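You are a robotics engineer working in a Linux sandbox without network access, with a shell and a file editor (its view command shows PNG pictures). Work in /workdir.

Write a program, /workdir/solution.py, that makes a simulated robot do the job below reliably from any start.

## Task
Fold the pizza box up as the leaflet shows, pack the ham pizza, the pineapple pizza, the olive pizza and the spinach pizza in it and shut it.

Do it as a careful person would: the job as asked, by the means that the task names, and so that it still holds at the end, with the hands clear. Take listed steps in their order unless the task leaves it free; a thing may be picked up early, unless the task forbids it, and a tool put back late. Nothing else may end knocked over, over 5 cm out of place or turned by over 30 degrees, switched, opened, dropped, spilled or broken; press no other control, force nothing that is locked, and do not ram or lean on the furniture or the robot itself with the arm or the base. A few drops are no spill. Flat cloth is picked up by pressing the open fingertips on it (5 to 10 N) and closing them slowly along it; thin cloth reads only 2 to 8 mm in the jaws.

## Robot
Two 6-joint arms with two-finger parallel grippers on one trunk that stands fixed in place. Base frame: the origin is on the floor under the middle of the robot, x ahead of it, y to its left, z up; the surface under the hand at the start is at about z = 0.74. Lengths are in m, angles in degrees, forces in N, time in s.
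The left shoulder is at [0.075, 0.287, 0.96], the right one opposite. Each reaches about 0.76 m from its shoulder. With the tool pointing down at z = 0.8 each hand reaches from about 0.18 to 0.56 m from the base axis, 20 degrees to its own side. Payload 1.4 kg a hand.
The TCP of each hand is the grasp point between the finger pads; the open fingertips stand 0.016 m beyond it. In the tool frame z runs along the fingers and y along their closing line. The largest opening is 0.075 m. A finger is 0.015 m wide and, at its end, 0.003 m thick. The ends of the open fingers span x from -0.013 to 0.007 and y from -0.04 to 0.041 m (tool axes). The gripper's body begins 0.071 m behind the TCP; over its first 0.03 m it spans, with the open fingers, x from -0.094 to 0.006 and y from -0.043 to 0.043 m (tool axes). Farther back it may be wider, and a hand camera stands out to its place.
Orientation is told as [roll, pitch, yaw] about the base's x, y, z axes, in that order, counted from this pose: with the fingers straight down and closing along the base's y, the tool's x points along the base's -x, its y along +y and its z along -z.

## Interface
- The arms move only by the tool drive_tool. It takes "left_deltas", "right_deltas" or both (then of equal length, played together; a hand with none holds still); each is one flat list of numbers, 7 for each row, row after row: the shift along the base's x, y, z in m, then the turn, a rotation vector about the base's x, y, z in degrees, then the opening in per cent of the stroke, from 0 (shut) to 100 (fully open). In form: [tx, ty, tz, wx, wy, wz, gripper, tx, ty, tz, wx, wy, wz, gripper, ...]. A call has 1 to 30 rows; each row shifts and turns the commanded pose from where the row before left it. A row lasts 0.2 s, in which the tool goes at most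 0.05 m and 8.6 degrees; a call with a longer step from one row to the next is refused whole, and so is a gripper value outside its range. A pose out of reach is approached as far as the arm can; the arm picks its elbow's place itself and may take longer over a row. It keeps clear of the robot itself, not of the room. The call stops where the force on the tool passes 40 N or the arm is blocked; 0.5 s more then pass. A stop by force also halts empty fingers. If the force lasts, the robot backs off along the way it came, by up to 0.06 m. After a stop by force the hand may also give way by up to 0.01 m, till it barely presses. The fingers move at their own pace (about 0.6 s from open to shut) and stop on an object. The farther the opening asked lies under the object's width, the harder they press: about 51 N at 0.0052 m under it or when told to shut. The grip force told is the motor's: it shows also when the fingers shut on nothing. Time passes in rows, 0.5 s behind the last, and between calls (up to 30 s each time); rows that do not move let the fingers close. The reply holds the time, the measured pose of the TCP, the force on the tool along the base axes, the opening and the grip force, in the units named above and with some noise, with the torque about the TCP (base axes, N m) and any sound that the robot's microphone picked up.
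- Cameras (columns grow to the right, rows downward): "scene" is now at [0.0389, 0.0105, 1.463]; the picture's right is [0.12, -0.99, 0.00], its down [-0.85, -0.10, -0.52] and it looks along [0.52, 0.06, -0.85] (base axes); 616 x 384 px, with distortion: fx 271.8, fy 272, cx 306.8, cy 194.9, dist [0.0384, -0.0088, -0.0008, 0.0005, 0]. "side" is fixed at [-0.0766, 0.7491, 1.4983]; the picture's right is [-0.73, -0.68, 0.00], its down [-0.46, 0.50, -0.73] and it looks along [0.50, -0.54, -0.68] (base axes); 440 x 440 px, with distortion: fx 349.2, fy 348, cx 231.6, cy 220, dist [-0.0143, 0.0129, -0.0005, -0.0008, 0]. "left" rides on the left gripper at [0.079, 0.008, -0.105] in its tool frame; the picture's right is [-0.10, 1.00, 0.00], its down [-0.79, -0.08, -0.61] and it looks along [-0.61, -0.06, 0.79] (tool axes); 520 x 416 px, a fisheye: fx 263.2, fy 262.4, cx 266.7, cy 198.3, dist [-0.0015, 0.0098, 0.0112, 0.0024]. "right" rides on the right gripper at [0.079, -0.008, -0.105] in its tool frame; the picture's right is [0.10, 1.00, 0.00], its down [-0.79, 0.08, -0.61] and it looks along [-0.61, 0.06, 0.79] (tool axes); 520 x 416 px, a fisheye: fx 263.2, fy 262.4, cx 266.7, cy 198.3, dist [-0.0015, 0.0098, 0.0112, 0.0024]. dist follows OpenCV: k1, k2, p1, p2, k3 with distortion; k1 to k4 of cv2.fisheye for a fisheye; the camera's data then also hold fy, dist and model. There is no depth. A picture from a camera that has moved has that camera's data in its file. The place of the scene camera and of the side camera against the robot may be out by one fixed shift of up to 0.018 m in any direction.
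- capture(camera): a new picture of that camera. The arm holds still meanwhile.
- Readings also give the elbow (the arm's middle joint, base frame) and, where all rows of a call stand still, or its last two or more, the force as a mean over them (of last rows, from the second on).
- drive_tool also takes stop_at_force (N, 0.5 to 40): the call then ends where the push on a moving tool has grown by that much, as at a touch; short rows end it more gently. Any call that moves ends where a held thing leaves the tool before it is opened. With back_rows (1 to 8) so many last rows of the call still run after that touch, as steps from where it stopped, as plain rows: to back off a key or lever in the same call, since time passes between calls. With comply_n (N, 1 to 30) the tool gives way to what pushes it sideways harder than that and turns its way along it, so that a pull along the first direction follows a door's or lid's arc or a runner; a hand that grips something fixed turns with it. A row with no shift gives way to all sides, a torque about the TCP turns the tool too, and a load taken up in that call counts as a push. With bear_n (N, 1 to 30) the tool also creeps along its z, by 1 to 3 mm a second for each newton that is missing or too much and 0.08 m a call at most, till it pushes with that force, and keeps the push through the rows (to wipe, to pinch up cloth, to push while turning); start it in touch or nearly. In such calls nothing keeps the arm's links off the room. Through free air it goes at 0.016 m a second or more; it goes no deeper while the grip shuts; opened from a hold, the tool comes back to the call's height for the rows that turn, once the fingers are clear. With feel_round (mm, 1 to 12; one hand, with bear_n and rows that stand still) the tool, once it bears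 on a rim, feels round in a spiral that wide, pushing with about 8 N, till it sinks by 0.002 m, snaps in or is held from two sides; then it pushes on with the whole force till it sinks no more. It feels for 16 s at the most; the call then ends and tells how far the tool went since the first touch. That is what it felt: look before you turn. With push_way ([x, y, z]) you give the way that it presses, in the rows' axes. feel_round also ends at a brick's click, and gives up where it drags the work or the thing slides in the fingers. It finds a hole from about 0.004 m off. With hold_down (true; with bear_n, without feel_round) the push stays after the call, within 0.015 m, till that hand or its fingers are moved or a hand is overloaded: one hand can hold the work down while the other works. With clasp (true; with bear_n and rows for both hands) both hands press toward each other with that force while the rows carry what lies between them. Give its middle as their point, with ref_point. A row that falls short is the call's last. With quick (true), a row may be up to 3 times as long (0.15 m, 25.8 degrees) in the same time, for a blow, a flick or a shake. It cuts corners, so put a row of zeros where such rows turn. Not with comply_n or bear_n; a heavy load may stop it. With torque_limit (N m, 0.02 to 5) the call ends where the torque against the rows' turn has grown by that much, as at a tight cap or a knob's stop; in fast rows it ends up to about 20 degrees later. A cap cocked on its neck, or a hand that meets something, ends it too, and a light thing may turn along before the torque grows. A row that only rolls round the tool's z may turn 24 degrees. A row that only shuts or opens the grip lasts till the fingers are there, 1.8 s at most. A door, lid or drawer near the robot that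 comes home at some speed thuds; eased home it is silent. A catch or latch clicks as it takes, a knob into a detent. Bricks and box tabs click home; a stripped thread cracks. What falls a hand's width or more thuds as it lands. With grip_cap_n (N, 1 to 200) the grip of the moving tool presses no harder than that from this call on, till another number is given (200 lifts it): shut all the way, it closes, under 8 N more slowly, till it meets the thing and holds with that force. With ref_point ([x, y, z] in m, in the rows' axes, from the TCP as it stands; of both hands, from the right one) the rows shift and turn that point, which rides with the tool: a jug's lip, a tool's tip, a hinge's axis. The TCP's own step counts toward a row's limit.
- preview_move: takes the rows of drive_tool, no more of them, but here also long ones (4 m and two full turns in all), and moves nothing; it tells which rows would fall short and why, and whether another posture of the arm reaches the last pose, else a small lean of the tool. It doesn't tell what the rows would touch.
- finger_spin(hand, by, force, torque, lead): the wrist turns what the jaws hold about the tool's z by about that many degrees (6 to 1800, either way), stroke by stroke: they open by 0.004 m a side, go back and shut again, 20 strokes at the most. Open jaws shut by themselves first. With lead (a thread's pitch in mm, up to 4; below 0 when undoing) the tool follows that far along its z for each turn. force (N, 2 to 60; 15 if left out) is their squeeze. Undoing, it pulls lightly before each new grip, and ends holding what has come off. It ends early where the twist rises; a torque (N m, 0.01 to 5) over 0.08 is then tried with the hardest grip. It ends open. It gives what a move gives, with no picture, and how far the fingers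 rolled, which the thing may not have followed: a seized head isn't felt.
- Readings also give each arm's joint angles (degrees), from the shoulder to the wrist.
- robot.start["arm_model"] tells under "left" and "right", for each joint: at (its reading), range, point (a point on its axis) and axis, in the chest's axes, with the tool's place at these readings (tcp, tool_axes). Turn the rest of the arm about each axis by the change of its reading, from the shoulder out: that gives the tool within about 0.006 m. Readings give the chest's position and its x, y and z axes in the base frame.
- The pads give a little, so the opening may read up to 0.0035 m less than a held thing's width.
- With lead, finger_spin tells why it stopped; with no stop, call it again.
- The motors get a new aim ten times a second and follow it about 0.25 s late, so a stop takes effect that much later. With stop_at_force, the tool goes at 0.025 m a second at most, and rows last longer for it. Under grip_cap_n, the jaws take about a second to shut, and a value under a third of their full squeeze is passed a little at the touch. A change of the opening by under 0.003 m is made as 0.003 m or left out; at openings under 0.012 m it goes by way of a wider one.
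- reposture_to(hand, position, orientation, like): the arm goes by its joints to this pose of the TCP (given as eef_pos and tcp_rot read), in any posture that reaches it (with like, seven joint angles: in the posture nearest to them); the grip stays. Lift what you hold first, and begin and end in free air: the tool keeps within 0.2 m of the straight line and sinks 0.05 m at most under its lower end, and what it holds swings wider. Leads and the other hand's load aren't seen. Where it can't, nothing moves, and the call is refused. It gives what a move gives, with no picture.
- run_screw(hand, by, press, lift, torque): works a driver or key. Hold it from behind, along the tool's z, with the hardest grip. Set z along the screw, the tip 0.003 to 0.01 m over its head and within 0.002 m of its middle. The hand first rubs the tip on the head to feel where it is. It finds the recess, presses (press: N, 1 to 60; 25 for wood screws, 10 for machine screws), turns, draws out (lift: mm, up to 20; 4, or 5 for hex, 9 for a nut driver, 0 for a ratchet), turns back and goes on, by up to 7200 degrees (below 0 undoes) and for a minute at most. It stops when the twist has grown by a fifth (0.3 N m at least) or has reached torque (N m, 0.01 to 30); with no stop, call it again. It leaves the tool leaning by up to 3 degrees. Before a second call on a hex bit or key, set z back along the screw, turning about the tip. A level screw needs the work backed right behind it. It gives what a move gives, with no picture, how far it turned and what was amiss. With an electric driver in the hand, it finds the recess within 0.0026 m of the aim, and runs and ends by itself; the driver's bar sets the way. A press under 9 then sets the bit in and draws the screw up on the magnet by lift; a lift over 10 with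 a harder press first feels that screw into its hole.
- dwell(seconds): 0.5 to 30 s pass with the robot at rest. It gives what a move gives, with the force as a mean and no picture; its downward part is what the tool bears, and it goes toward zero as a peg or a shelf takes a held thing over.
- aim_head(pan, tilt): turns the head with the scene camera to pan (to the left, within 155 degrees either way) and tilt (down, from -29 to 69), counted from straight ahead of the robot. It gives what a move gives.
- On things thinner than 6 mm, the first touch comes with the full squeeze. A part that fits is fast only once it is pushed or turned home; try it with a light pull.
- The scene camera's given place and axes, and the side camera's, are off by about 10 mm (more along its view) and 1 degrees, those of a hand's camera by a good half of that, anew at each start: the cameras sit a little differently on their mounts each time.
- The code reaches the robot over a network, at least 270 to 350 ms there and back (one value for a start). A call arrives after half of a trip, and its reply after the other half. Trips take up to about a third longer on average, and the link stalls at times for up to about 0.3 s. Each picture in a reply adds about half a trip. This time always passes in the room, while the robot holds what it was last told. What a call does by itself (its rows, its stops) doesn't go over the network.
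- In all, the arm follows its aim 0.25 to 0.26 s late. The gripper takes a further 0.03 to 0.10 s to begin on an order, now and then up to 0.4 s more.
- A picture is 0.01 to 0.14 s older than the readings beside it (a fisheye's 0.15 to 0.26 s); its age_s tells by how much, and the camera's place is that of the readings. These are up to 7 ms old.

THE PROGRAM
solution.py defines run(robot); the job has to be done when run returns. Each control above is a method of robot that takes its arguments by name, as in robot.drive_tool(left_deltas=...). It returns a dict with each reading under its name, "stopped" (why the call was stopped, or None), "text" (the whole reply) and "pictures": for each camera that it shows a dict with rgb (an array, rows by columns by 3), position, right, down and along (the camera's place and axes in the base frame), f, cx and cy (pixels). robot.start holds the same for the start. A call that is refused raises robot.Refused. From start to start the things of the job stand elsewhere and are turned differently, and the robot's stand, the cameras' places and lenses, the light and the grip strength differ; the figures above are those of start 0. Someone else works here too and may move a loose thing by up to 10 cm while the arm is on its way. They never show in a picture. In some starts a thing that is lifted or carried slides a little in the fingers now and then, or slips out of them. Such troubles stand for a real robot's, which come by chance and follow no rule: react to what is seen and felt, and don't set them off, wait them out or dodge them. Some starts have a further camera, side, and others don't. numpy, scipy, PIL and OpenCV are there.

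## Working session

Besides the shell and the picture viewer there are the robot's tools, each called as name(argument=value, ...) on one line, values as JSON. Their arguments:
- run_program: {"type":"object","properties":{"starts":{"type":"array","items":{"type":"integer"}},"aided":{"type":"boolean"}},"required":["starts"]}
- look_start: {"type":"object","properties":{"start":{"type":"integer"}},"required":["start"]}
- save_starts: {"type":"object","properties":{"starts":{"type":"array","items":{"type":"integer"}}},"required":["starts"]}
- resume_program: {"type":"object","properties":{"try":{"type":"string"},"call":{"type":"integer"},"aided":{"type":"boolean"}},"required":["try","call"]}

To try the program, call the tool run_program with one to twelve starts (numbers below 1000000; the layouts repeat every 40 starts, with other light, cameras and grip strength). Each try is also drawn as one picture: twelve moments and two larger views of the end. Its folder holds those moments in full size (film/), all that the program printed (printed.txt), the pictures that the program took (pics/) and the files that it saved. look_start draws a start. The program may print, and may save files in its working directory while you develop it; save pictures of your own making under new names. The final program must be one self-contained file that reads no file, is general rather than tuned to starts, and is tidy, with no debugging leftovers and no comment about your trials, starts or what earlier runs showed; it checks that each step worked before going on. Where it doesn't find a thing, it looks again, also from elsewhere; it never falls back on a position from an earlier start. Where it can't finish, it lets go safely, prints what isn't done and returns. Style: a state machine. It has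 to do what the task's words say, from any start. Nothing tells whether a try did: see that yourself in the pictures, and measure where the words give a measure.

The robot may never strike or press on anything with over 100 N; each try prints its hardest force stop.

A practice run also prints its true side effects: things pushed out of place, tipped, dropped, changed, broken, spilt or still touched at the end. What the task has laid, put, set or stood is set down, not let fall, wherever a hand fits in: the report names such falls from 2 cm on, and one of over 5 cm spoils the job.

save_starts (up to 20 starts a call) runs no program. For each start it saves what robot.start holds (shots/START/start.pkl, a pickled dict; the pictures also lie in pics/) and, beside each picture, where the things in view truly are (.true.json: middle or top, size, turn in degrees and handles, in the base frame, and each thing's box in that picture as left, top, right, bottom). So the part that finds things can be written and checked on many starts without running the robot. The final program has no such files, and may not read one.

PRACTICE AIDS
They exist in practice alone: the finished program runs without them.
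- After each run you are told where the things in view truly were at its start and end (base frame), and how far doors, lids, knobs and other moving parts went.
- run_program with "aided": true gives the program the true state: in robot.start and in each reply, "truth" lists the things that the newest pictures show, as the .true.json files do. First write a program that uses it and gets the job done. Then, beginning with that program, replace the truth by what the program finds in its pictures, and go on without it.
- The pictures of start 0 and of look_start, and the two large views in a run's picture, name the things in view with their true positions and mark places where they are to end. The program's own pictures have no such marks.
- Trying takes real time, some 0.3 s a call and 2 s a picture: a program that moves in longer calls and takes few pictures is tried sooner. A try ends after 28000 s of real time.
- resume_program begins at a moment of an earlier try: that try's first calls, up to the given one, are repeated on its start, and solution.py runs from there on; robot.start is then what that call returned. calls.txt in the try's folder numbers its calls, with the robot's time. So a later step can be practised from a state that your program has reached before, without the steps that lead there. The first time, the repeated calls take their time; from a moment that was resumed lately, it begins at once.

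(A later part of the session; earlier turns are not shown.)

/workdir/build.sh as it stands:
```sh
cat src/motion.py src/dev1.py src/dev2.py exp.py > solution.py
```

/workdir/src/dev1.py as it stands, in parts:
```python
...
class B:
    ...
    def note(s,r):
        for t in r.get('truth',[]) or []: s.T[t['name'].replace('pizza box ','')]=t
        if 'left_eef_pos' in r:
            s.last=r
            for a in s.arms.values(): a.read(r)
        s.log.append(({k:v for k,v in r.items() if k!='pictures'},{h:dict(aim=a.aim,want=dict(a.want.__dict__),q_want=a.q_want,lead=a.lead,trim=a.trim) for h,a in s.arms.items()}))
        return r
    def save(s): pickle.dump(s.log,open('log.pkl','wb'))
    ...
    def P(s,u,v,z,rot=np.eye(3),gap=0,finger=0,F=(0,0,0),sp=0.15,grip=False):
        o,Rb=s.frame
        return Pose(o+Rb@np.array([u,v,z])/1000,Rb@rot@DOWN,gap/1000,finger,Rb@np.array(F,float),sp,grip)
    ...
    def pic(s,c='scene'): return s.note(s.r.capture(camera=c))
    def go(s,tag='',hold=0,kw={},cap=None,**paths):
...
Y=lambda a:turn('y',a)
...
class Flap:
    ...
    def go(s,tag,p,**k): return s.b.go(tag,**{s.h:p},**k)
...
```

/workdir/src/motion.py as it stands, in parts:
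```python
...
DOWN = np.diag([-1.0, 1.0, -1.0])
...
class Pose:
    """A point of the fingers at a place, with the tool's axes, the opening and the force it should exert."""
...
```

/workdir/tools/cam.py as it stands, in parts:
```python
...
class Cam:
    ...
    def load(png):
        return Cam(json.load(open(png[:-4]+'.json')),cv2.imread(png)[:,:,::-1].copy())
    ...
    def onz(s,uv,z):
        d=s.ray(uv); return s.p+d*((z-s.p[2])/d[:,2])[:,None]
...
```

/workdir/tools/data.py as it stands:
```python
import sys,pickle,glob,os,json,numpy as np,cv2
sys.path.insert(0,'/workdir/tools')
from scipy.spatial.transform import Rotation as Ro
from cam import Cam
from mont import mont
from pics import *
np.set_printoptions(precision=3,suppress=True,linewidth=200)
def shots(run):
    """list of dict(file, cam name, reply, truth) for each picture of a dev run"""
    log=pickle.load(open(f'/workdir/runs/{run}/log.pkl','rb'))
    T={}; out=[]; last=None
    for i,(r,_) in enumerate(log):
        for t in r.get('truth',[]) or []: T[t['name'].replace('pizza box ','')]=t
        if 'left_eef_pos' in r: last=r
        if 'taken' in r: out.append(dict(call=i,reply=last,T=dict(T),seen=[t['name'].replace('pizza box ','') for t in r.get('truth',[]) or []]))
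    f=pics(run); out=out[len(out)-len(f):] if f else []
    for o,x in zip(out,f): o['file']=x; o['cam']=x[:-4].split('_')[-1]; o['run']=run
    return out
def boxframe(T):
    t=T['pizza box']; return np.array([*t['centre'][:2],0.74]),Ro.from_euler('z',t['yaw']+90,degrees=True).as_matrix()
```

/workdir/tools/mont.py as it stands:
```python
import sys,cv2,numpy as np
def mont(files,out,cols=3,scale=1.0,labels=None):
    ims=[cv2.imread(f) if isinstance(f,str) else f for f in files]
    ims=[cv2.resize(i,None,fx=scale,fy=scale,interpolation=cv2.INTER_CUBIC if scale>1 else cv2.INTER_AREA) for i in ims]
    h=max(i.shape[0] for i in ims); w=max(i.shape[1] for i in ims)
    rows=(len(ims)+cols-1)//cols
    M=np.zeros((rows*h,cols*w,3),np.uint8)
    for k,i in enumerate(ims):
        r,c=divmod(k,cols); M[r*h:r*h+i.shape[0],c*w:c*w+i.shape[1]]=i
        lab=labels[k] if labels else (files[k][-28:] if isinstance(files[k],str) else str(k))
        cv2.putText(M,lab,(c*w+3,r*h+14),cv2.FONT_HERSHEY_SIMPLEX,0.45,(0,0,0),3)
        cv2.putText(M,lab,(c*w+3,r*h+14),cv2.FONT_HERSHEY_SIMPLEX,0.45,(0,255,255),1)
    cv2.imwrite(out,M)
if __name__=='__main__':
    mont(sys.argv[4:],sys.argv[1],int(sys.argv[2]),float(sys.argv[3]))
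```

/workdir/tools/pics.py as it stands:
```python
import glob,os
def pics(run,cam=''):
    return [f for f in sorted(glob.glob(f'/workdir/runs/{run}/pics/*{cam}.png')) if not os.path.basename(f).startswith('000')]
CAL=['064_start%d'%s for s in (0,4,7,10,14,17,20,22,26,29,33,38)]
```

View /workdir/tmp/m.png

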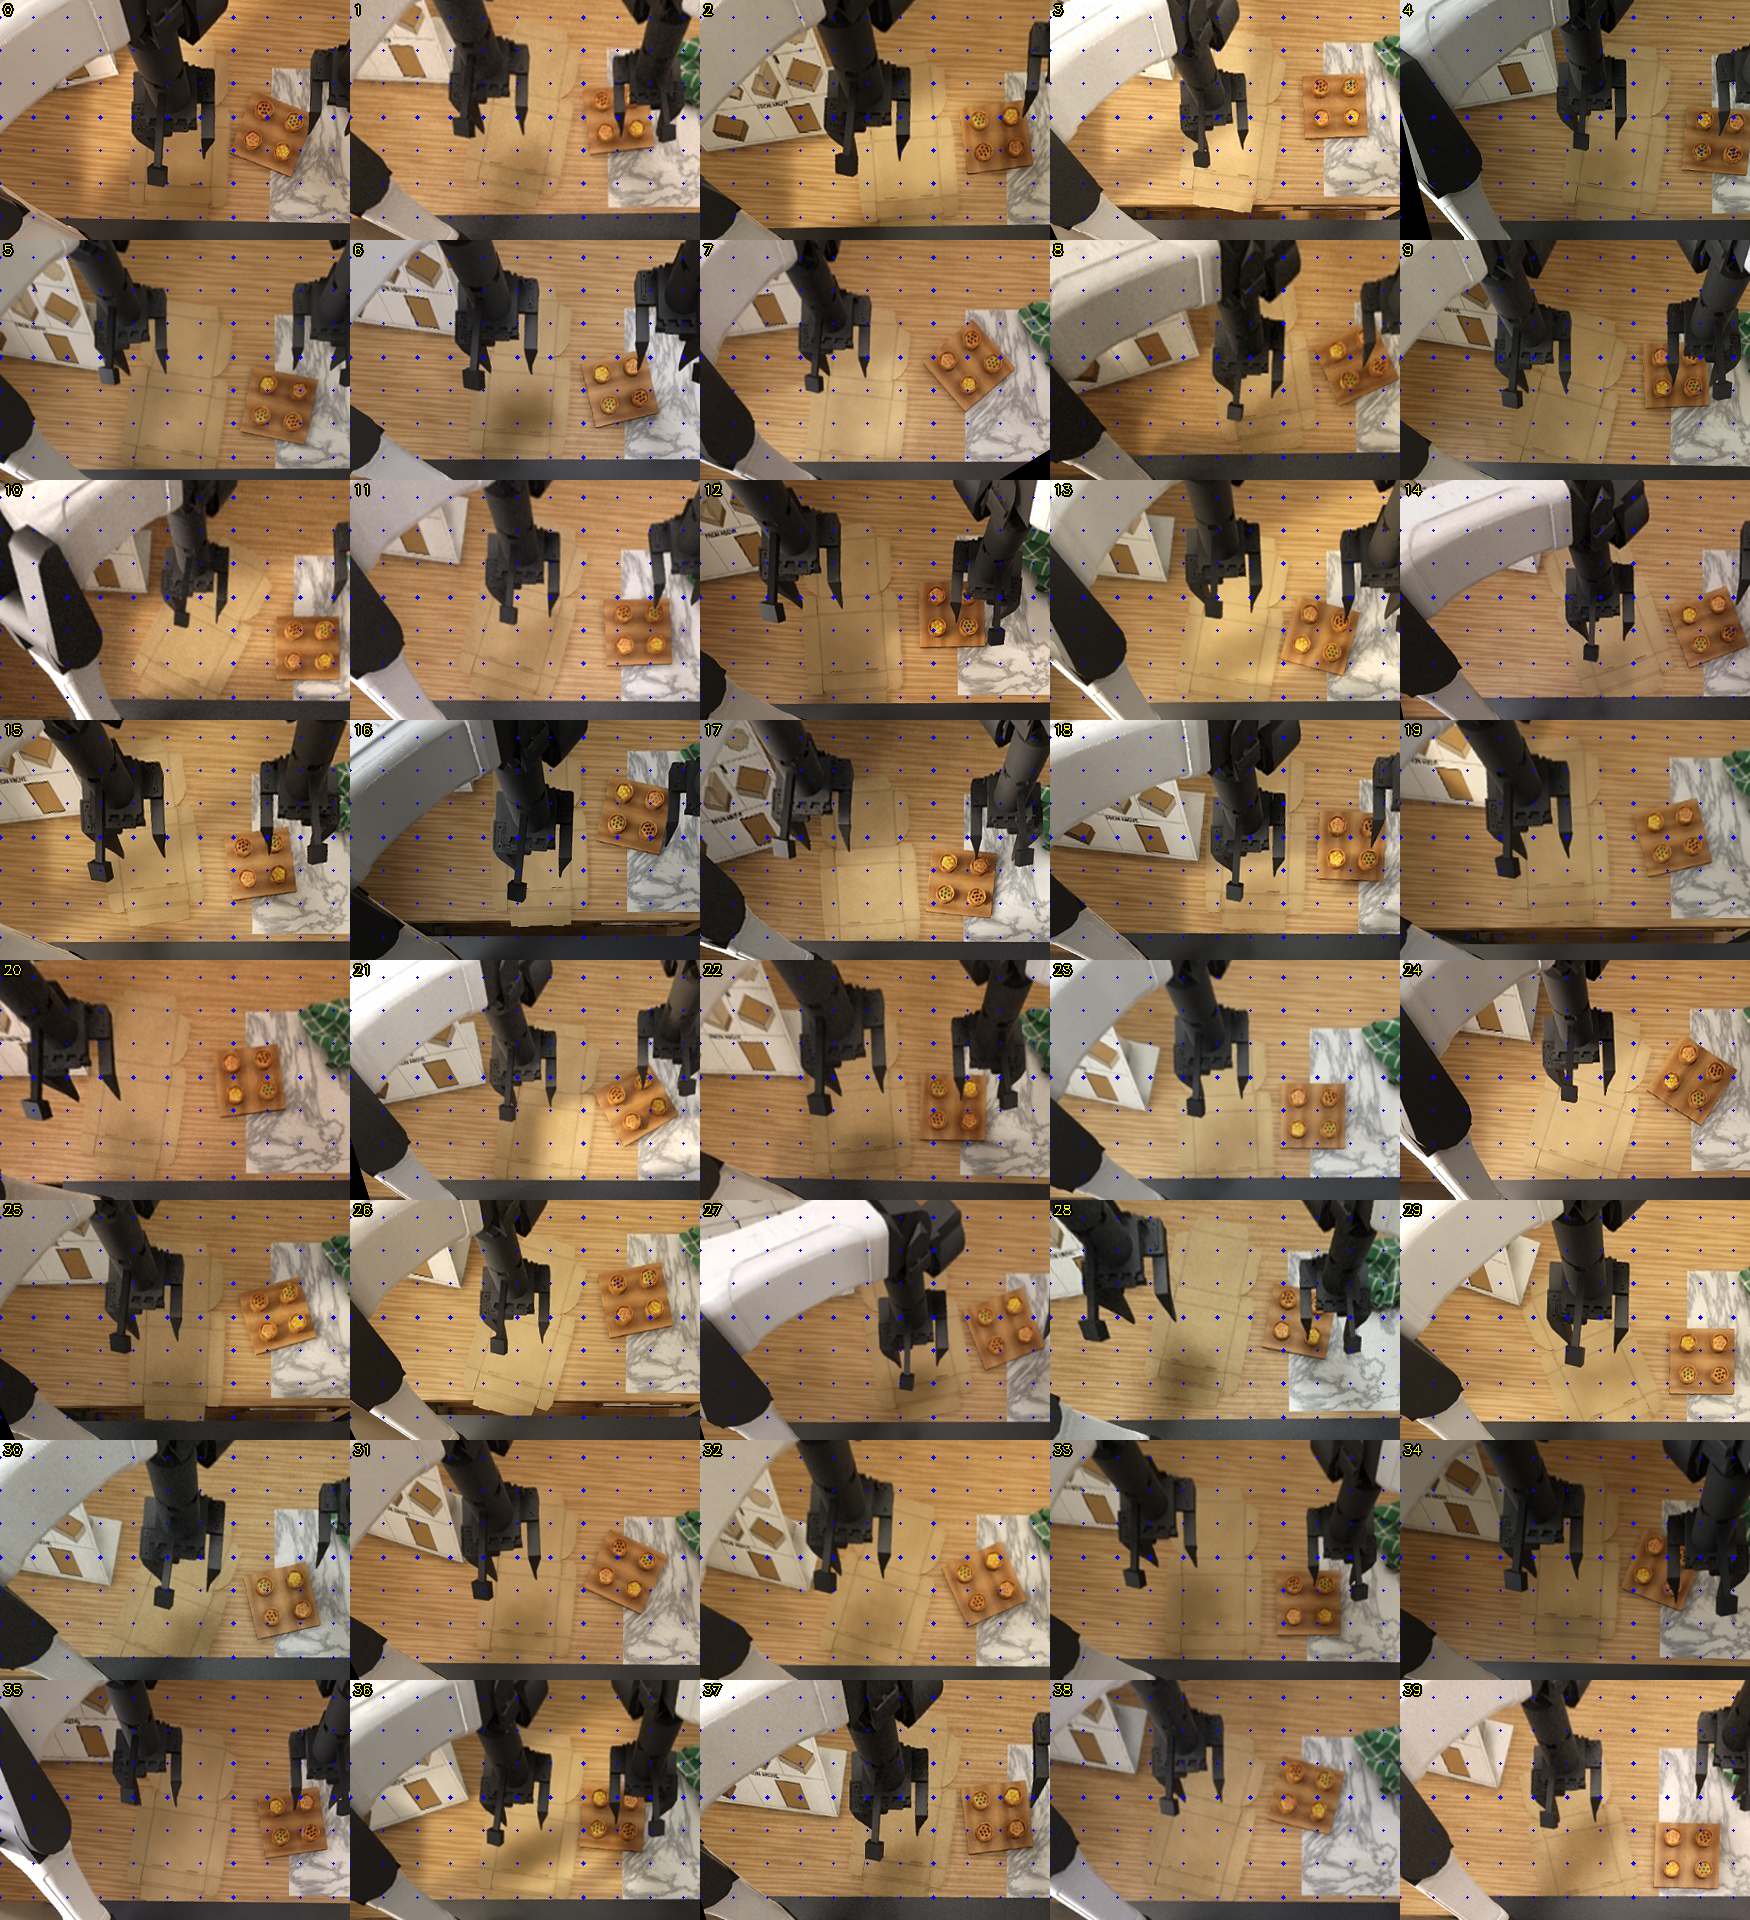

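```bash
cd /workdir; cat > exp.py <<'E'
def run(robot):
    b=B(robot); b.frame=(np.array([0.0,0,0.74]),np.eye(3)); b.strict=False; P=b.P
    park={'left':Pose([0.2,0.5,0.98],DOWN,0.075),'right':Pose([0.2,-0.45,0.98],DOWN,0.075)}
    b.go('',**park,hold=2); b.note(robot.aim_head(pan=18,tilt=58)); b.pic(); b.pic('left')
    try: b.pic('side')
    except robot.Refused: pass
    b.go('',left=[P(280,300,240),P(330,300,100,Y(-25))],hold=2); b.pic('left')
    b.go('poke',left=P(480,300,100,Y(-25),sp=0.03),kw=dict(stop_at_force=10)); b.pic()
    b.go('back',left=[P(330,300,100,Y(-25)),P(280,300,240),park['left']]); b.pic()
    b.save()
E
sh build.sh
```

```text
(no output)
```

run_program(starts=[2], aided=true)

```text
start 2: the program ran to its end; ended at 25 s after 11 calls; force stops 0; side effects: none; picture: runs/065_start2/film.png
truly, at the start (base frame, m): pizza box middle [0.351, 0.068, 0.741], turned -86.0 degrees; ham pizza middle [0.399, -0.24, 0.759], turned -173.0 degrees; pizza box inside top [0.353, 0.068, 0.743], turned -86.0 degrees; pineapple pizza middle [0.489, -0.229, 0.759], turned -103.0 degrees; olive pizza middle [0.389, -0.15, 0.759], turned -33.0 degrees; spinach pizza middle [0.478, -0.139, 0.759], turned 37.0 degrees; small beech board middle [0.439, -0.189, 0.745], turned -173.0 degrees; pizza box front wall middle [0.238, 0.061, 0.741], turned to -0.0 degrees (shut 90.0, open 0.0); pizza box wall top middle [0.211, 0.059, 0.741], turned to -0.0 degrees (shut 90.0, open 0.0); pizza box inner wall middle [0.184, 0.057, 0.741], turned to 0.0 degrees (shut 90.0, open 0.0); pizza box left front ear middle [0.229, 0.178, 0.741], turned to -0.0 degrees (shut 90.0, open 0.0); pizza box right side middle [0.359, -0.05, 0.741],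 turned to 0.0 degrees (shut 90.0, open 0.0); pizza box left side middle [0.344, 0.186, 0.741], turned to 0.0 degrees (shut 90.0, open 0.0); pizza box right front ear middle [0.244, -0.057, 0.741], turned to -0.0 degrees (shut 90.0, open 0.0); pizza box right back ear middle [0.472, -0.043, 0.741], turned to 0.0 degrees (shut 90.0, open 0.0); pizza box back wall middle [0.465, 0.075, 0.741], turned to -0.0 degrees (shut 90.0, open 0.0)
truly, at the end (base frame, m): pizza box middle [0.351, 0.068, 0.741], turned -86.0 degrees; ham pizza middle [0.399, -0.24, 0.759], turned -173.0 degrees; pizza box inside top [0.353, 0.068, 0.743], turned -86.0 degrees; pineapple pizza middle [0.489, -0.229, 0.759], turned -103.0 degrees; olive pizza middle [0.389, -0.15, 0.759], turned -33.0 degrees; spinach pizza middle [0.478, -0.139, 0.759], turned 37.0 degrees; box leaflet middle [0.535, 0.453, 0.873], turned -82.0 degrees; pizza box left front ear middle [0.229, 0.178, 0.741], turned to -0.0 degrees (shut 90.0, open 0.0); napkin middle [0.536, -0.498, 0.759], its own corners [[0.519, -0.576, 0.741], [0.457, -0.478, 0.741], [0.627, -0.401, 0.741], [0.66, -0.579, 0.741]], 32% lying open; pizza box left side middle [0.344, 0.186, 0.741], turned to 0.0 degrees (shut 90.0, open 0.0); small beech board middle [0.439, -0.189, 0.745], turned -173.0 degrees
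truly, parts that move: pizza box front wall turns from 90 (shut) to 0 (open) degrees: -0 at the start, -0 to -0 on the way, -0 at the end; pizza box wall top turns from 90 (shut) to 0 (open) degrees: -0 at the start, -0 to -0 on the way, -0 at the end; pizza box inner wall turns from 90 (shut) to 0 (open) degrees: 0 at the start, 0 to 0 on the way, 0 at the end; pizza box left front ear turns from 90 (shut) to 0 (open) degrees: -0 at the start, -0 to -0 on the way, -0 at the end; pizza box right side turns from 90 (shut) to 0 (open) degrees: 0 at the start, 0 to 0 on the way, 0 at the end; pizza box left side turns from 90 (shut) to 0 (open) degrees: 0 at the start, 0 to 0 on the way, 0 at the end; pizza box right front ear turns from 90 (shut) to 0 (open) degrees: -0 at the start, -0 to -0 on the way, -0 at the end; pizza box right back ear turns from 90 (shut) to 0 (open) degrees: 0 at the start, 0 to 0 on the way, 0 at the end
8 poke L[148 223 99] e[3 1 -1] F[7 -2 0] M[0 0 0] w0/41 | 351 68 741 4  
10 back L[-122 445 239] e[-1 3 -1] F[4 3 4] M[1 0 -1] w75/0 | 351 68 741 4
```

```bash
cd /workdir; python3 - <<'E'
import sys; sys.path.insert(0,'tools')
from data import *
mont(pics('065_start2'),'tmp/m.png',3,1)
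for s in range(40):
    for f in glob.glob(f'shots/{s}/pics/*.true.json'):
        t=[t for t in json.load(open(f))['things'] if 'leaflet' in t['name']]
        if t: print(s,{k:v for k,v in t[0].items() if k in ('centre','size','yaw')},end=' '); break
E
```

```text
(no output)
```

View /workdir/tmp/m.png

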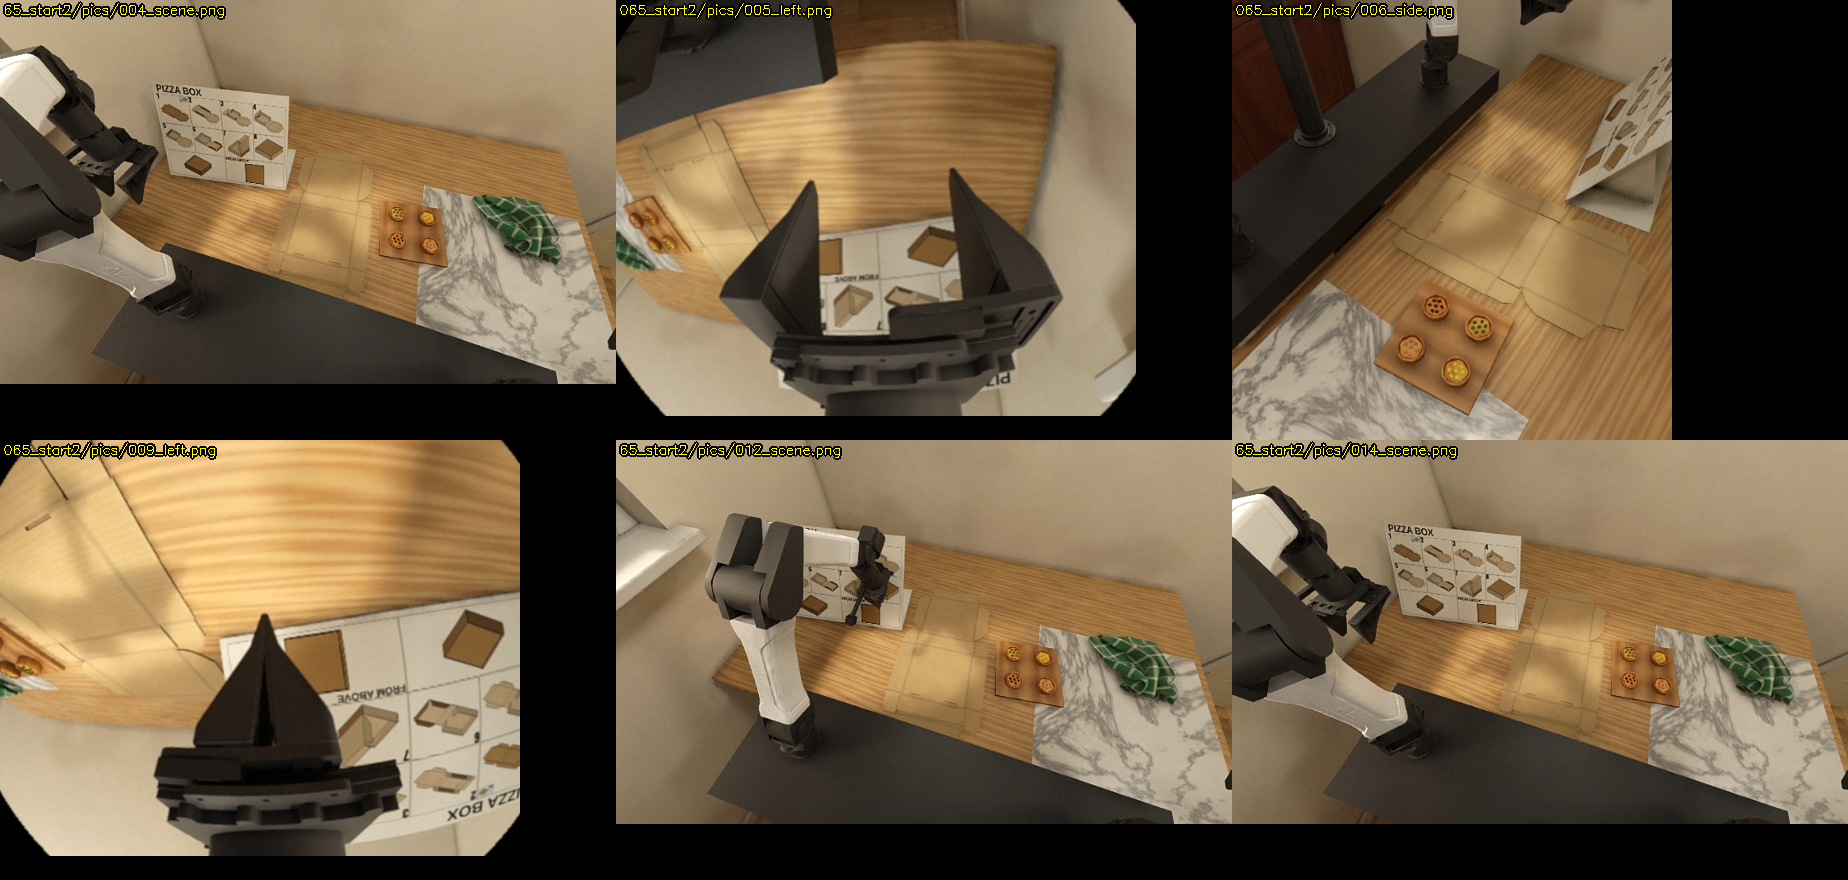

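```bash
cd /workdir; python3 - <<'E'
import sys; sys.path.insert(0,'tools')
from data import *
log=pickle.load(open('runs/065_start2/log.pkl','rb'))
for i,(r,_) in enumerate(log):
    for t in r.get('truth',[]) or []:
        if 'leaflet' in t['name']: print(i,t)
for run in CAL:
    S=shots(run); T=S[-1]['T']; t=T.get('box leaflet'); 
    print(run,{k:v for k,v in t.items() if k in('centre','size','yaw')} if t else list(T)[-3:])
c=Cam.load(pics('065_start2')[0])
print(c.onz([(168,176),(286,188),(296,149)],0.74), c.onz([(153,82),(289,97)],1.006))
E
```

```text
1 {'name': 'box leaflet', 'centre': [0.535, 0.453, 0.873], 'size': [0.42, 0.193, 0.265], 'yaw': -82.0, 'tilt': 0, 'foot_top_z': [0.74, 1.005]}
2 {'name': 'box leaflet', 'centre': [0.535, 0.453, 0.873], 'size': [0.42, 0.193, 0.265], 'yaw': -82.0, 'tilt': 0, 'foot_top_z': [0.74, 1.005]}
3 {'name': 'box leaflet', 'centre': [0.535, 0.453, 0.873], 'size': [0.42, 0.193, 0.265], 'yaw': -82.0, 'tilt': 0, 'foot_top_z': [0.74, 1.005]}
4 {'name': 'box leaflet', 'centre': [0.535, 0.453, 0.873], 'size': [0.42, 0.193, 0.265], 'yaw': -82.0, 'tilt': 0, 'foot_top_z': [0.74, 1.005]}
5 {'name': 'box leaflet', 'centre': [0.535, 0.453, 0.873], 'size': [0.42, 0.193, 0.265], 'yaw': -82.0, 'tilt': 0, 'foot_top_z': [0.74, 1.005]}
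6 {'name': 'box leaflet', 'centre': [0.535, 0.453, 0.873], 'size': [0.42, 0.193, 0.265], 'yaw': -82.0, 'tilt': 0, 'foot_top_z': [0.74, 1.005]}
7 {'name': 'box leaflet', 'centre': [0.535, 0.453, 0.873], 'size': [0.42, 0.193, 0.265], 'yaw': -82.0, 'tilt': 0, 'foot_top_z': [0.74, 1.005]}
8 {'name': 'box leaflet', 'centre': [0.535, 0.453, 0.873], 'size': [0.42, 0.193, 0.265], 'yaw': -82.0, 'tilt': 0, 'foot_top_z': [0.74, 1.005]}
9 {'name': 'box leaflet', 'centre': [0.535, 0.453, 0.873], 'size': [0.42, 0.193, 0.265], 'yaw': -82.0, 'tilt': 0, 'foot_top_z': [0.74, 1.005]}
10 {'name': 'box leaflet', 'centre': [0.535, 0.453, 0.873], 'size': [0.42, 0.193, 0.265], 'yaw': -82.0, 'tilt': 0, 'foot_top_z': [0.74, 1.005]}
11 {'name': 'box leaflet', 'centre': [0.535, 0.453, 0.873], 'size': [0.42, 0.193, 0.265], 'yaw': -82.0, 'tilt': 0, 'foot_top_z': [0.74, 1.005]}
064_start0 {'centre': [0.638, 0.548, 0.873], 'size': [0.42, 0.193, 0.265], 'yaw': -75.0}
064_start4 {'centre': [0.638, 0.455, 0.873], 'size': [0.42, 0.193, 0.265], 'yaw': -81.0}
064_start7 ['left lid wing', 'lid flap', 'small beech board']
064_start10 {'centre': [0.618, 0.482, 0.873], 'size': [0.42, 0.193, 0.265], 'yaw': -93.0}
064_start14 ['left lid wing', 'right lid wing', 'lid flap']
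064_start17 {'centre': [0.531, 0.622, 0.873], 'size': [0.42, 0.193, 0.265], 'yaw': -73.0}
064_start20 {'centre': [0.593, 0.651, 0.873], 'size': [0.42, 0.193, 0.265], 'yaw': -90.0}
064_start22 {'centre': [0.583, 0.596, 0.873], 'size': [0.42, 0.193, 0.265], 'yaw': -90.0}
064_start26 ['right lid wing', 'small beech board', 'napkin']
064_start29 ['right back ear', 'right lid wing', 'lid flap']
064_start33 ['lid', 'right lid wing', 'lid flap']
064_start38 ['left lid wing', 'small beech board', 'lid flap']
[[0.386 0.675 0.74 ]
 [0.471 0.246 0.74 ]
 [0.658 0.273 0.74 ]] [[0.549 0.688 1.006]
 [0.616 0.27  1.006]]
```

```bash
cd /workdir
python3 - <<'E'
import pickle,glob,collections
seen=collections.Counter(); ex={}
for f in sorted(glob.glob('runs/0[3-6]*/log.pkl')):
    for r,_ in pickle.load(open(f,'rb')):
        lines=[l for l in r['text'].split('\n') if not l.startswith(('clock','left_','right_','chest','head','left joints','right joints','taken'))]
        if lines:
            import re
            k=re.sub(r'[-\d.]+','#',' / '.join(lines))[:150]
            if k not in ex: ex[k]=(f,r['stopped'],lines,[x for x in r if not x.startswith(('left','right','chest','head'))])
            seen[k]+=1
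for k in ex: print(seen[k],ex[k])
E
grep -h "" runs/045_start0/printed.txt runs/046_start0/printed.txt runs/047_start0/printed.txt runs/050_start0/printed.txt runs/051_start0/printed.txt runs/052_start0/printed.txt | cut -c1-170
```

```text
1 ('runs/032_start0/log.pkl', None, ["left hand out of reach, approached as far as the arm can: row 9 (row 9: the arm would meet the robot's body; short by 0.004 m and 0.0 degrees)"], ['stopped', 'text', 'clock', 'truth'])
2 ('runs/035_start0/log.pkl', 'stopped in row 12 (right hand): the force on the tool passed its limit at 40 N (the readings are from after the stop); the commanded pose is now the measured one', ['stops so far: 1, the hardest at 40 N', 'stopped in row 12 (right hand): the force on the tool passed its limit at 40 N (the readings are from after the stop); the commanded pose is now the measured one'], ['stopped', 'text', 'clock', 'stops so far', 'stopped in row 12 (right hand)', 'truth'])
2 ('runs/042_start0/log.pkl', 'stopped in row 2 (left hand): the force on the tool passed its limit at 40 N (the readings are from after the stop); the commanded pose is now the measured one', ['stops so far: 1, the hardest at 40 N', 'stopped in row 2 (left hand): the force on the tool passed its limit at 40 N (the readings are from after the stop); the commanded pose is now the measured one'], ['stopped', 'text', 'clock', 'stops so far', 'stopped in row 2 (left hand)', 'truth'])
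65 ('runs/045_start0/log.pkl', 'stopped in row 3 (left hand): the held thing left the tool; the commanded pose is now the measured one', ['stopped in row 3 (left hand): the held thing left the tool; the commanded pose is now the measured one'], ['stopped', 'text', 'clock', 'stopped in row 3 (left hand)', 'truth'])
10 ('runs/048_start0/log.pkl', None, ['left hand out of reach, approached as far as the arm can: row 10 (row 10: the arm would meet the other arm; short by 0.001 m and 3.0 degrees)'], ['stopped', 'text', 'clock', 'truth'])
12 ('runs/052_start0/log.pkl', None, ['heard: click, click'], ['stopped', 'text', 'clock', 'heard', 'truth'])
9 ('runs/055_start0/log.pkl', 'stopped in row 5 (left hand): the arm was blocked (hand on something outside); the commanded pose is now the measured one', ['stops so far: 1', 'stopped in row 5 (left hand): the arm was blocked (hand on something outside); the commanded pose is now the measured one'], ['stopped', 'text', 'clock', 'stops so far', 'stopped in row 5 (left hand)', 'truth'])
331 ('runs/055_start0/log.pkl', None, ['stops so far: 1'], ['stopped', 'text', 'clock', 'stops so far', 'truth'])
27 ('runs/055_start0/log.pkl', 'stopped in row 6 (left hand): the arm was blocked; the commanded pose is now the measured one', ['stops so far: 2', 'stopped in row 6 (left hand): the arm was blocked; the commanded pose is now the measured one'], ['stopped', 'text', 'clock', 'stops so far', 'stopped in row 6 (left hand)', 'truth'])
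11 ('runs/056_start0/log.pkl', None, ['stops so far: 5, the hardest at 40 N'], ['stopped', 'text', 'clock', 'stops so far', 'truth'])
10 ('runs/056_start0/log.pkl', None, ["right hand out of reach, approached as far as the arm can: row 3 (row 3: the arm would meet the robot's body; short by 0.016 m and 3.0 degrees)", 'stops so far: 5, the hardest at 40 N'], ['stopped', 'text', 'clock', 'stops so far', 'truth'])
1 ('runs/056_start0/log.pkl', None, ["left hand out of reach, approached as far as the arm can: row 9 (row 9: the arm would meet the robot's body; short by 0.006 m and 1.0 degrees)", 'the right forearm leant on something, up to 16 N', 'stops so far: 5, the hardest at 40 N'], ['stopped', 'text', 'clock', 'the right forearm leant on something, up to 16 N', 'stops so far', 'truth'])
2 ('runs/056_start0/log.pkl', None, ['the right forearm leant on something, up to 10 N', 'stops so far: 5, the hardest at 40 N'], ['stopped', 'text', 'clock', 'the right forearm leant on something, up to 10 N', 'stops so far', 'truth'])
5 ('runs/058_start0/log.pkl', None, ['the right forearm leant on something, up to 9 N', 'stops so far: 4'], ['stopped', 'text', 'clock', 'the right forearm leant on something, up to 9 N', 'stops so far', 'truth'])
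1 ('runs/060_start0/log.pkl', None, ['right hand out of reach, approached as far as the arm can: row 3 (row 3: the arm would meet the other arm; short by 0.025 m and 4.0 degrees)', 'the right forearm leant on something, up to 6 N', 'stops so far: 4'], ['stopped', 'text', 'clock', 'the right forearm leant on something, up to 6 N', 'stops so far', 'truth'])
10 ('runs/060_start0/log.pkl', None, ["left hand out of reach, approached as far as the arm can: row 12 (row 12: the arm would meet the robot's body; short by 0.016 m and 2.0 degrees)", 'stops so far: 4'], ['stopped', 'text', 'clock', 'stops so far', 'truth'])
1 ('runs/064_start20/log.pkl', 'stopped in row 9 (right hand): the arm was blocked (hand on something outside); the commanded pose is now the measured one', ['stops so far: 1', 'stopped in row 9 (right hand): the arm was blocked (hand on something outside); the commanded pose is now the measured one'], ['stopped', 'text', 'clock', 'stops so far', 'stopped in row 9 (right hand)', 'truth'])
187 hold R[3 -42 1] e[-2 -2 -2] F[1 2 -18] M[0 0 0] w0/40 | 414 143 741 1 iw=90 lbe=94 lfe=88 ls=87 rbe=93 rfe=84 rs=88 wt=3 
188 pinch L[-144 15 23] e[0 3 -3] F[2 1 -3] M[-1 0 0] w3/17 | 414 143 741 1 iw=88 wt=2 
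189 lift L[-113 16 57] e[-3 4 0] F[11 -3 -1] M[0 1 1] w3/17 | 414 143 741 1 fw=44 iw=89 rs=87 wt=4 
190 back L[-132 15 46] e[-2 3 2] F[-5 0 1] M[-1 0 2] w3/17 | 414 143 741 1 fw=25 iw=86 wt=3 
191 open L[-163 14 8] e[-3 2 0] F[-5 1 3] M[0 -1 1] w75/0 | 414 143 741 1 fw=20 iw=88 
193 raise 1 x[0 0 0] L[-137 10 7] e[1 -2 0] F[6 0 -3] M[0 -1 -1] w75/1 | 414 143 741 1  
195 raise 1 x[ 2  0 -5] L[-132 11 19] e[-2 -1 1] F[0 1 2] M[0 -1 -1] w75/1 | 415 143 741 1 fw=31 
197 raise 1 x[ 4  1 -4] L[-127 12 24] e[-9 0 -3] F[-1 4 1] M[1 -3 0] w75/2 | 415 143 741 1 fw=37 rs=86 
199 raise 1 x[ 5  0 -4] L[-107 16 30] e[-2 5 -2] F[0 1 2] M[0 -3 0] w75/2 | 415 144 741 1 fw=57 rfe=85 
201 raise 1 x[-1  1  6] L[-104 16 25] e[-6 5 -7] F[0 0 4] M[0 -1 1] w75/2 | 415 144 741 1 fw=55 
203 raise 1 x[2 0 5] L[-104 17 23] e[-9 6 -7] F[6 0 -5] M[0 -4 0] w75/2 | 416 144 741 1 fw=54 
206 lean 2 x[ 2 -2  6] L[-96 16 27] e[-2 7 -3] F[10 -3 0] M[-1 -2 -1] w75/3 | 418 145 741 0 fw=70 rfe=87 rs=85 
207 close L[-90 6 38] e[8 -2 8] F[3 -1 -5] M[-2 -3 1] w52/2 | 422 145 741 -1 fw=90 lfe=92 rfe=91 
210 press 1 x[ 4 -3 -1] L[-89 1 41] e[11 -4 11] F[8 -3 5] M[-1 0 0] w43/2 | 423 146 741 -2 lfe=91 
212 press 1 x[ 4 -3 -4] L[-90 -1 38] e[10 -6 9] F[3 -1 3] M[-1 1 0] w38/0 | 424 146 741 -2 lfe=90 rfe=90 
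214 press 1 x[-2  1  5] L[-91 -2 32] e[9 -6 4] F[5 -1 -2] M[0 1 -1] w28/1 | 424 146 741 -2 fw=89 iw=119 wt=6 
STOP stopped in row 3 (left hand): the held thing left the tool; the commanded pose is now the measured one []
215  L[-91 -2 32] e[10 -7 6] F[1 0 -1] M[-1 0 0] w24/2 | 424 146 741 -2 fw=90 iw=128 rs=86 wt=7 
217 p L[-90 1 32] e[10 -8 4] F[6 1 -4] M[0 0 -1] w21/8 | 431 146 741 -4 fw=90 iw=132 lbe=94 lfe=90 ls=87 rbe=93 rfe=90 rs=86 wt=8 
STOP stopped in row 4 (left hand): the held thing left the tool; the commanded pose is now the measured one []
218 p L[-79 -1 34] e[0 0 0] F[0 -1 -1] M[0 0 0] w25/0 | 441 145 742 -5 fw=88 iw=125 ls=88 rfe=89 rs=87 wt=13 
219 p L[-90 -1 31] e[21 -8 7] F[4 1 -4] M[-1 1 0] w15/15 | 442 145 741 -5 fw=90 iw=131 rfe=90 rs=88 wt=26 
220 p L[-90 -1 31] e[21 -7 9] F[6 1 -7] M[1 1 0] w13/16 | 442 145 741 -5 iw=129 ls=89 wt=35 
222 squeeze L[-90 -1 31] e[19 -8 9] F[3 0 -6] M[1 -2 2] w10/51 | 441 146 742 -4 fw=91 iw=127 rs=89 wt=47 
224 open L[-95 4 23] e[6 -4 1] F[4 1 -2] M[0 1 0] w41/0 | 433 149 741 -2 fw=84 iw=110 lfe=89 rfe=89 wt=22 
224 loosen L[-83 -2 30] e[0 -2 -1] F[7 -2 -1] M[1 0 -1] w15/3 | 438 148 742 -3 fw=90 iw=127 lbe=94 lfe=90 ls=89 rbe=93 rfe=90 rs=89 wt=37 
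225 down L[-85 -1 9] e[-2 -2 0] F[-1 -1 -9] M[0 -1 1] w15/5 | 435 149 741 -2 iw=125 rbe=92 wt=46 
226 squeeze L[-87 -2 7] e[-1 -1 -2] F[-4 0 -2] M[1 -1 2] w9/22 | 435 150 742 -2 fw=91 iw=122 wt=58 
227 squeeze L[-87 -2 7] e[-1 -1 -2] F[-5 1 -1] M[1 -1 1] w8/36 | 435 150 742 -2 iw=121 
228 squeeze L[-87 -2 7] e[-1 -1 -2] F[-5 1 0] M[1 -1 1] w8/36 | 435 150 742 -2  
230 held | 434 151 742 -2  
231 loosen L[-85 -1 7] e[-1 0 -2] F[-3 -1 3] M[1 0 1] w13/5 | 433 152 742 -1 fw=90 iw=123 wt=51 
232 squeeze L[-88 -1 6] e[-3 1 -3] F[-4 0 -5] M[2 -1 1] w8/50 | 434 153 742 -1 fw=91 iw=122 wt=57 
233 loosen L[-84 -1 6] e[-3 2 -3] F[-4 1 3] M[0 0 1] w14/5 | 430 154 742 -1 fw=90 iw=124 wt=49 
234 squeeze L[-87 -2 5] e[-5 3 -4] F[-4 -1 -5] M[1 -2 1] w8/50 | 432 155 742 -1 fw=91 iw=122 ls=90 wt=57 
235 open L[-80 -1 8] e[-7 2 -1] F[0 0 1] M[1 0 0] w50/0 | 423 155 742 0 fw=84 iw=101 lfe=89 ls=89 rfe=89 wt=36 
236 hold R[14 -44 0] e[-1 -4 -3] F[8 5 -19] M[2 6 1] w0/40 | 432 155 741 -1 fw=91 iw=122 lbe=94 lfe=90 ls=90 rbe=92 rfe=90 rs=89 wt=57 
237 loosen L[-80 0 8] e[6 0 -2] F[-6 4 -1] M[0 0 1] w22/1 | 432 155 741 -1 fw=89 iw=120 ls=89 wt=42 
238 slide L[-82 45 3] e[4 -1 0] F[-2 2 -12] M[0 0 0] w22/0 | 433 157 741 -1 fw=90 iw=124 
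240 park R[4 -330 198] e[5 2 -2] F[-9 -2 -2] M[-1 1 1] w0/39 | 433 157 741 -1  
241 close L[-83 45 3] e[2 -3 0] F[6 3 -14] M[-2 4 1] w15/14 | 433 157 741 -1 wt=46 
STOP stopped in row 5 (left hand): the held thing left the tool; the commanded pose is now the measured one []
242 pitch0 L[-85 43 2] e[0 0 0] F[0 0 -3] M[0 1 0] w13/0 | 433 157 741 -1 iw=122 ls=90 wt=53 
243 pitch10 L[-86 42 2] e[0 -6 -1] F[4 -2 -12] M[1 0 2] w13/0 | 434 157 741 -1 wt=52 
244 pitch15 L[-86 42 2] e[0 -6 -1] F[4 -3 -12] M[2 1 1] w13/0 | 434 157 741 -1  
245 pitch20 L[-86 42 4] e[-1 -6 1] F[5 -8 -16] M[19 2 4] w14/2 | 433 157 742 -1 iw=118 wt=57 
246 pitch25 L[-86 44 7] e[3 -15 4] F[5 -8 -20] M[25 1 3] w14/1 | 437 147 742 0 iw=106 wt=69 
palm [-84.7036 -68.2134  60.2183]
STOP stopped in row 4 (left hand): the held thing left the tool; the commanded pose is now the measured one []
247 F20 L[-87 47 9] e[0 0 0] F[1 0 -2] M[7 3 2] w11/2 | 437 147 741 0 fw=90 iw=113 lbe=94 lfe=90 ls=90 rbe=92 rfe=90 rs=89 wt=65 
248 F24 L[-87 -67 58] e[-2 1 -3] F[3 -4 -27] M[32 2 2] w11/1 | 437 147 741 0 iw=110 ls=89 wt=69 
249 F28 L[-90 -65 55] e[-5 3 -6] F[1 -1 -30] M[34 1 1] w11/1 | 437 147 741 0  
250 F32 L[-90 -65 55] e[-5 3 -6] F[1 -2 -33] M[37 1 2] w11/0 | 437 147 741 0  
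251 F35 L[-90 -65 54] e[-5 3 -6] F[-1 -2 -36] M[40 1 0] w11/1 | 437 147 741 0  
253 off L[-77 -68 64] e[6 0 4] F[-2 0 -7] M[9 -2 0] w50/0 | 435 146 744 0 bw=-2 fw=83 iw=85 lfe=89 rfe=89 wt=47 
254 up L[-89 -68 137] e[4 0 -3] F[0 -1 4] M[0 0 1] w50/0 | 445 147 785 0 fw=50 iw=83 lfe=88 rfe=86 wt=35 
255 end | 444 148 786 0 iw=82 
252 cap5 L[-87 -64 53] e[-4 4 -3] F[5 -2 -34] M[37 2 2] w10/7 | 437 147 741 0 fw=90 iw=100 lbe=94 lfe=90 ls=89 rbe=92 rfe=90 rs=89 wt=81 ['heard: click, click']
253 cap10 L[-87 -64 53] e[-4 4 -3] F[4 -3 -33] M[38 2 2] w10/7 | 437 147 741 0 iw=99 
254 cap20 L[-87 -64 53] e[-4 4 -3] F[5 -2 -35] M[38 3 3] w9/18 | 437 147 741 0 wt=82 
255 cap200 L[-88 -64 53] e[-5 4 -3] F[5 -3 -34] M[39 3 3] w9/51 | 437 147 741 0  
256 F15 L[-85 -66 59] e[-1 2 2] F[5 0 -20] M[27 2 4] w9/51 | 438 147 742 0  
257 F5 L[-84 -66 60] e[0 2 3] F[2 -1 -12] M[17 1 4] w9/51 | 438 146 742 0  
258 F20 L[-85 -65 58] e[-1 2 2] F[7 -4 -26] M[31 3 4] w9/51 | 438 146 742 0  
259 F28 L[-87 -64 54] e[-3 3 -2] F[4 0 -29] M[33 1 3] w9/51 | 438 146 741 0  
260 F35 L[-89 -63 53] e[-5 4 -3] F[5 -2 -36] M[39 1 2] w9/51 | 438 146 741 0  
261 cap8 L[-88 -63 53] e[-4 4 -3] F[4 0 -37] M[38 0 1] w9/11 | 438 146 742 0 iw=98 
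262 cap3 L[-88 -63 52] e[-4 4 -4] F[5 -2 -36] M[39 0 1] w10/7 | 438 146 742 0 iw=96 wt=85 
```

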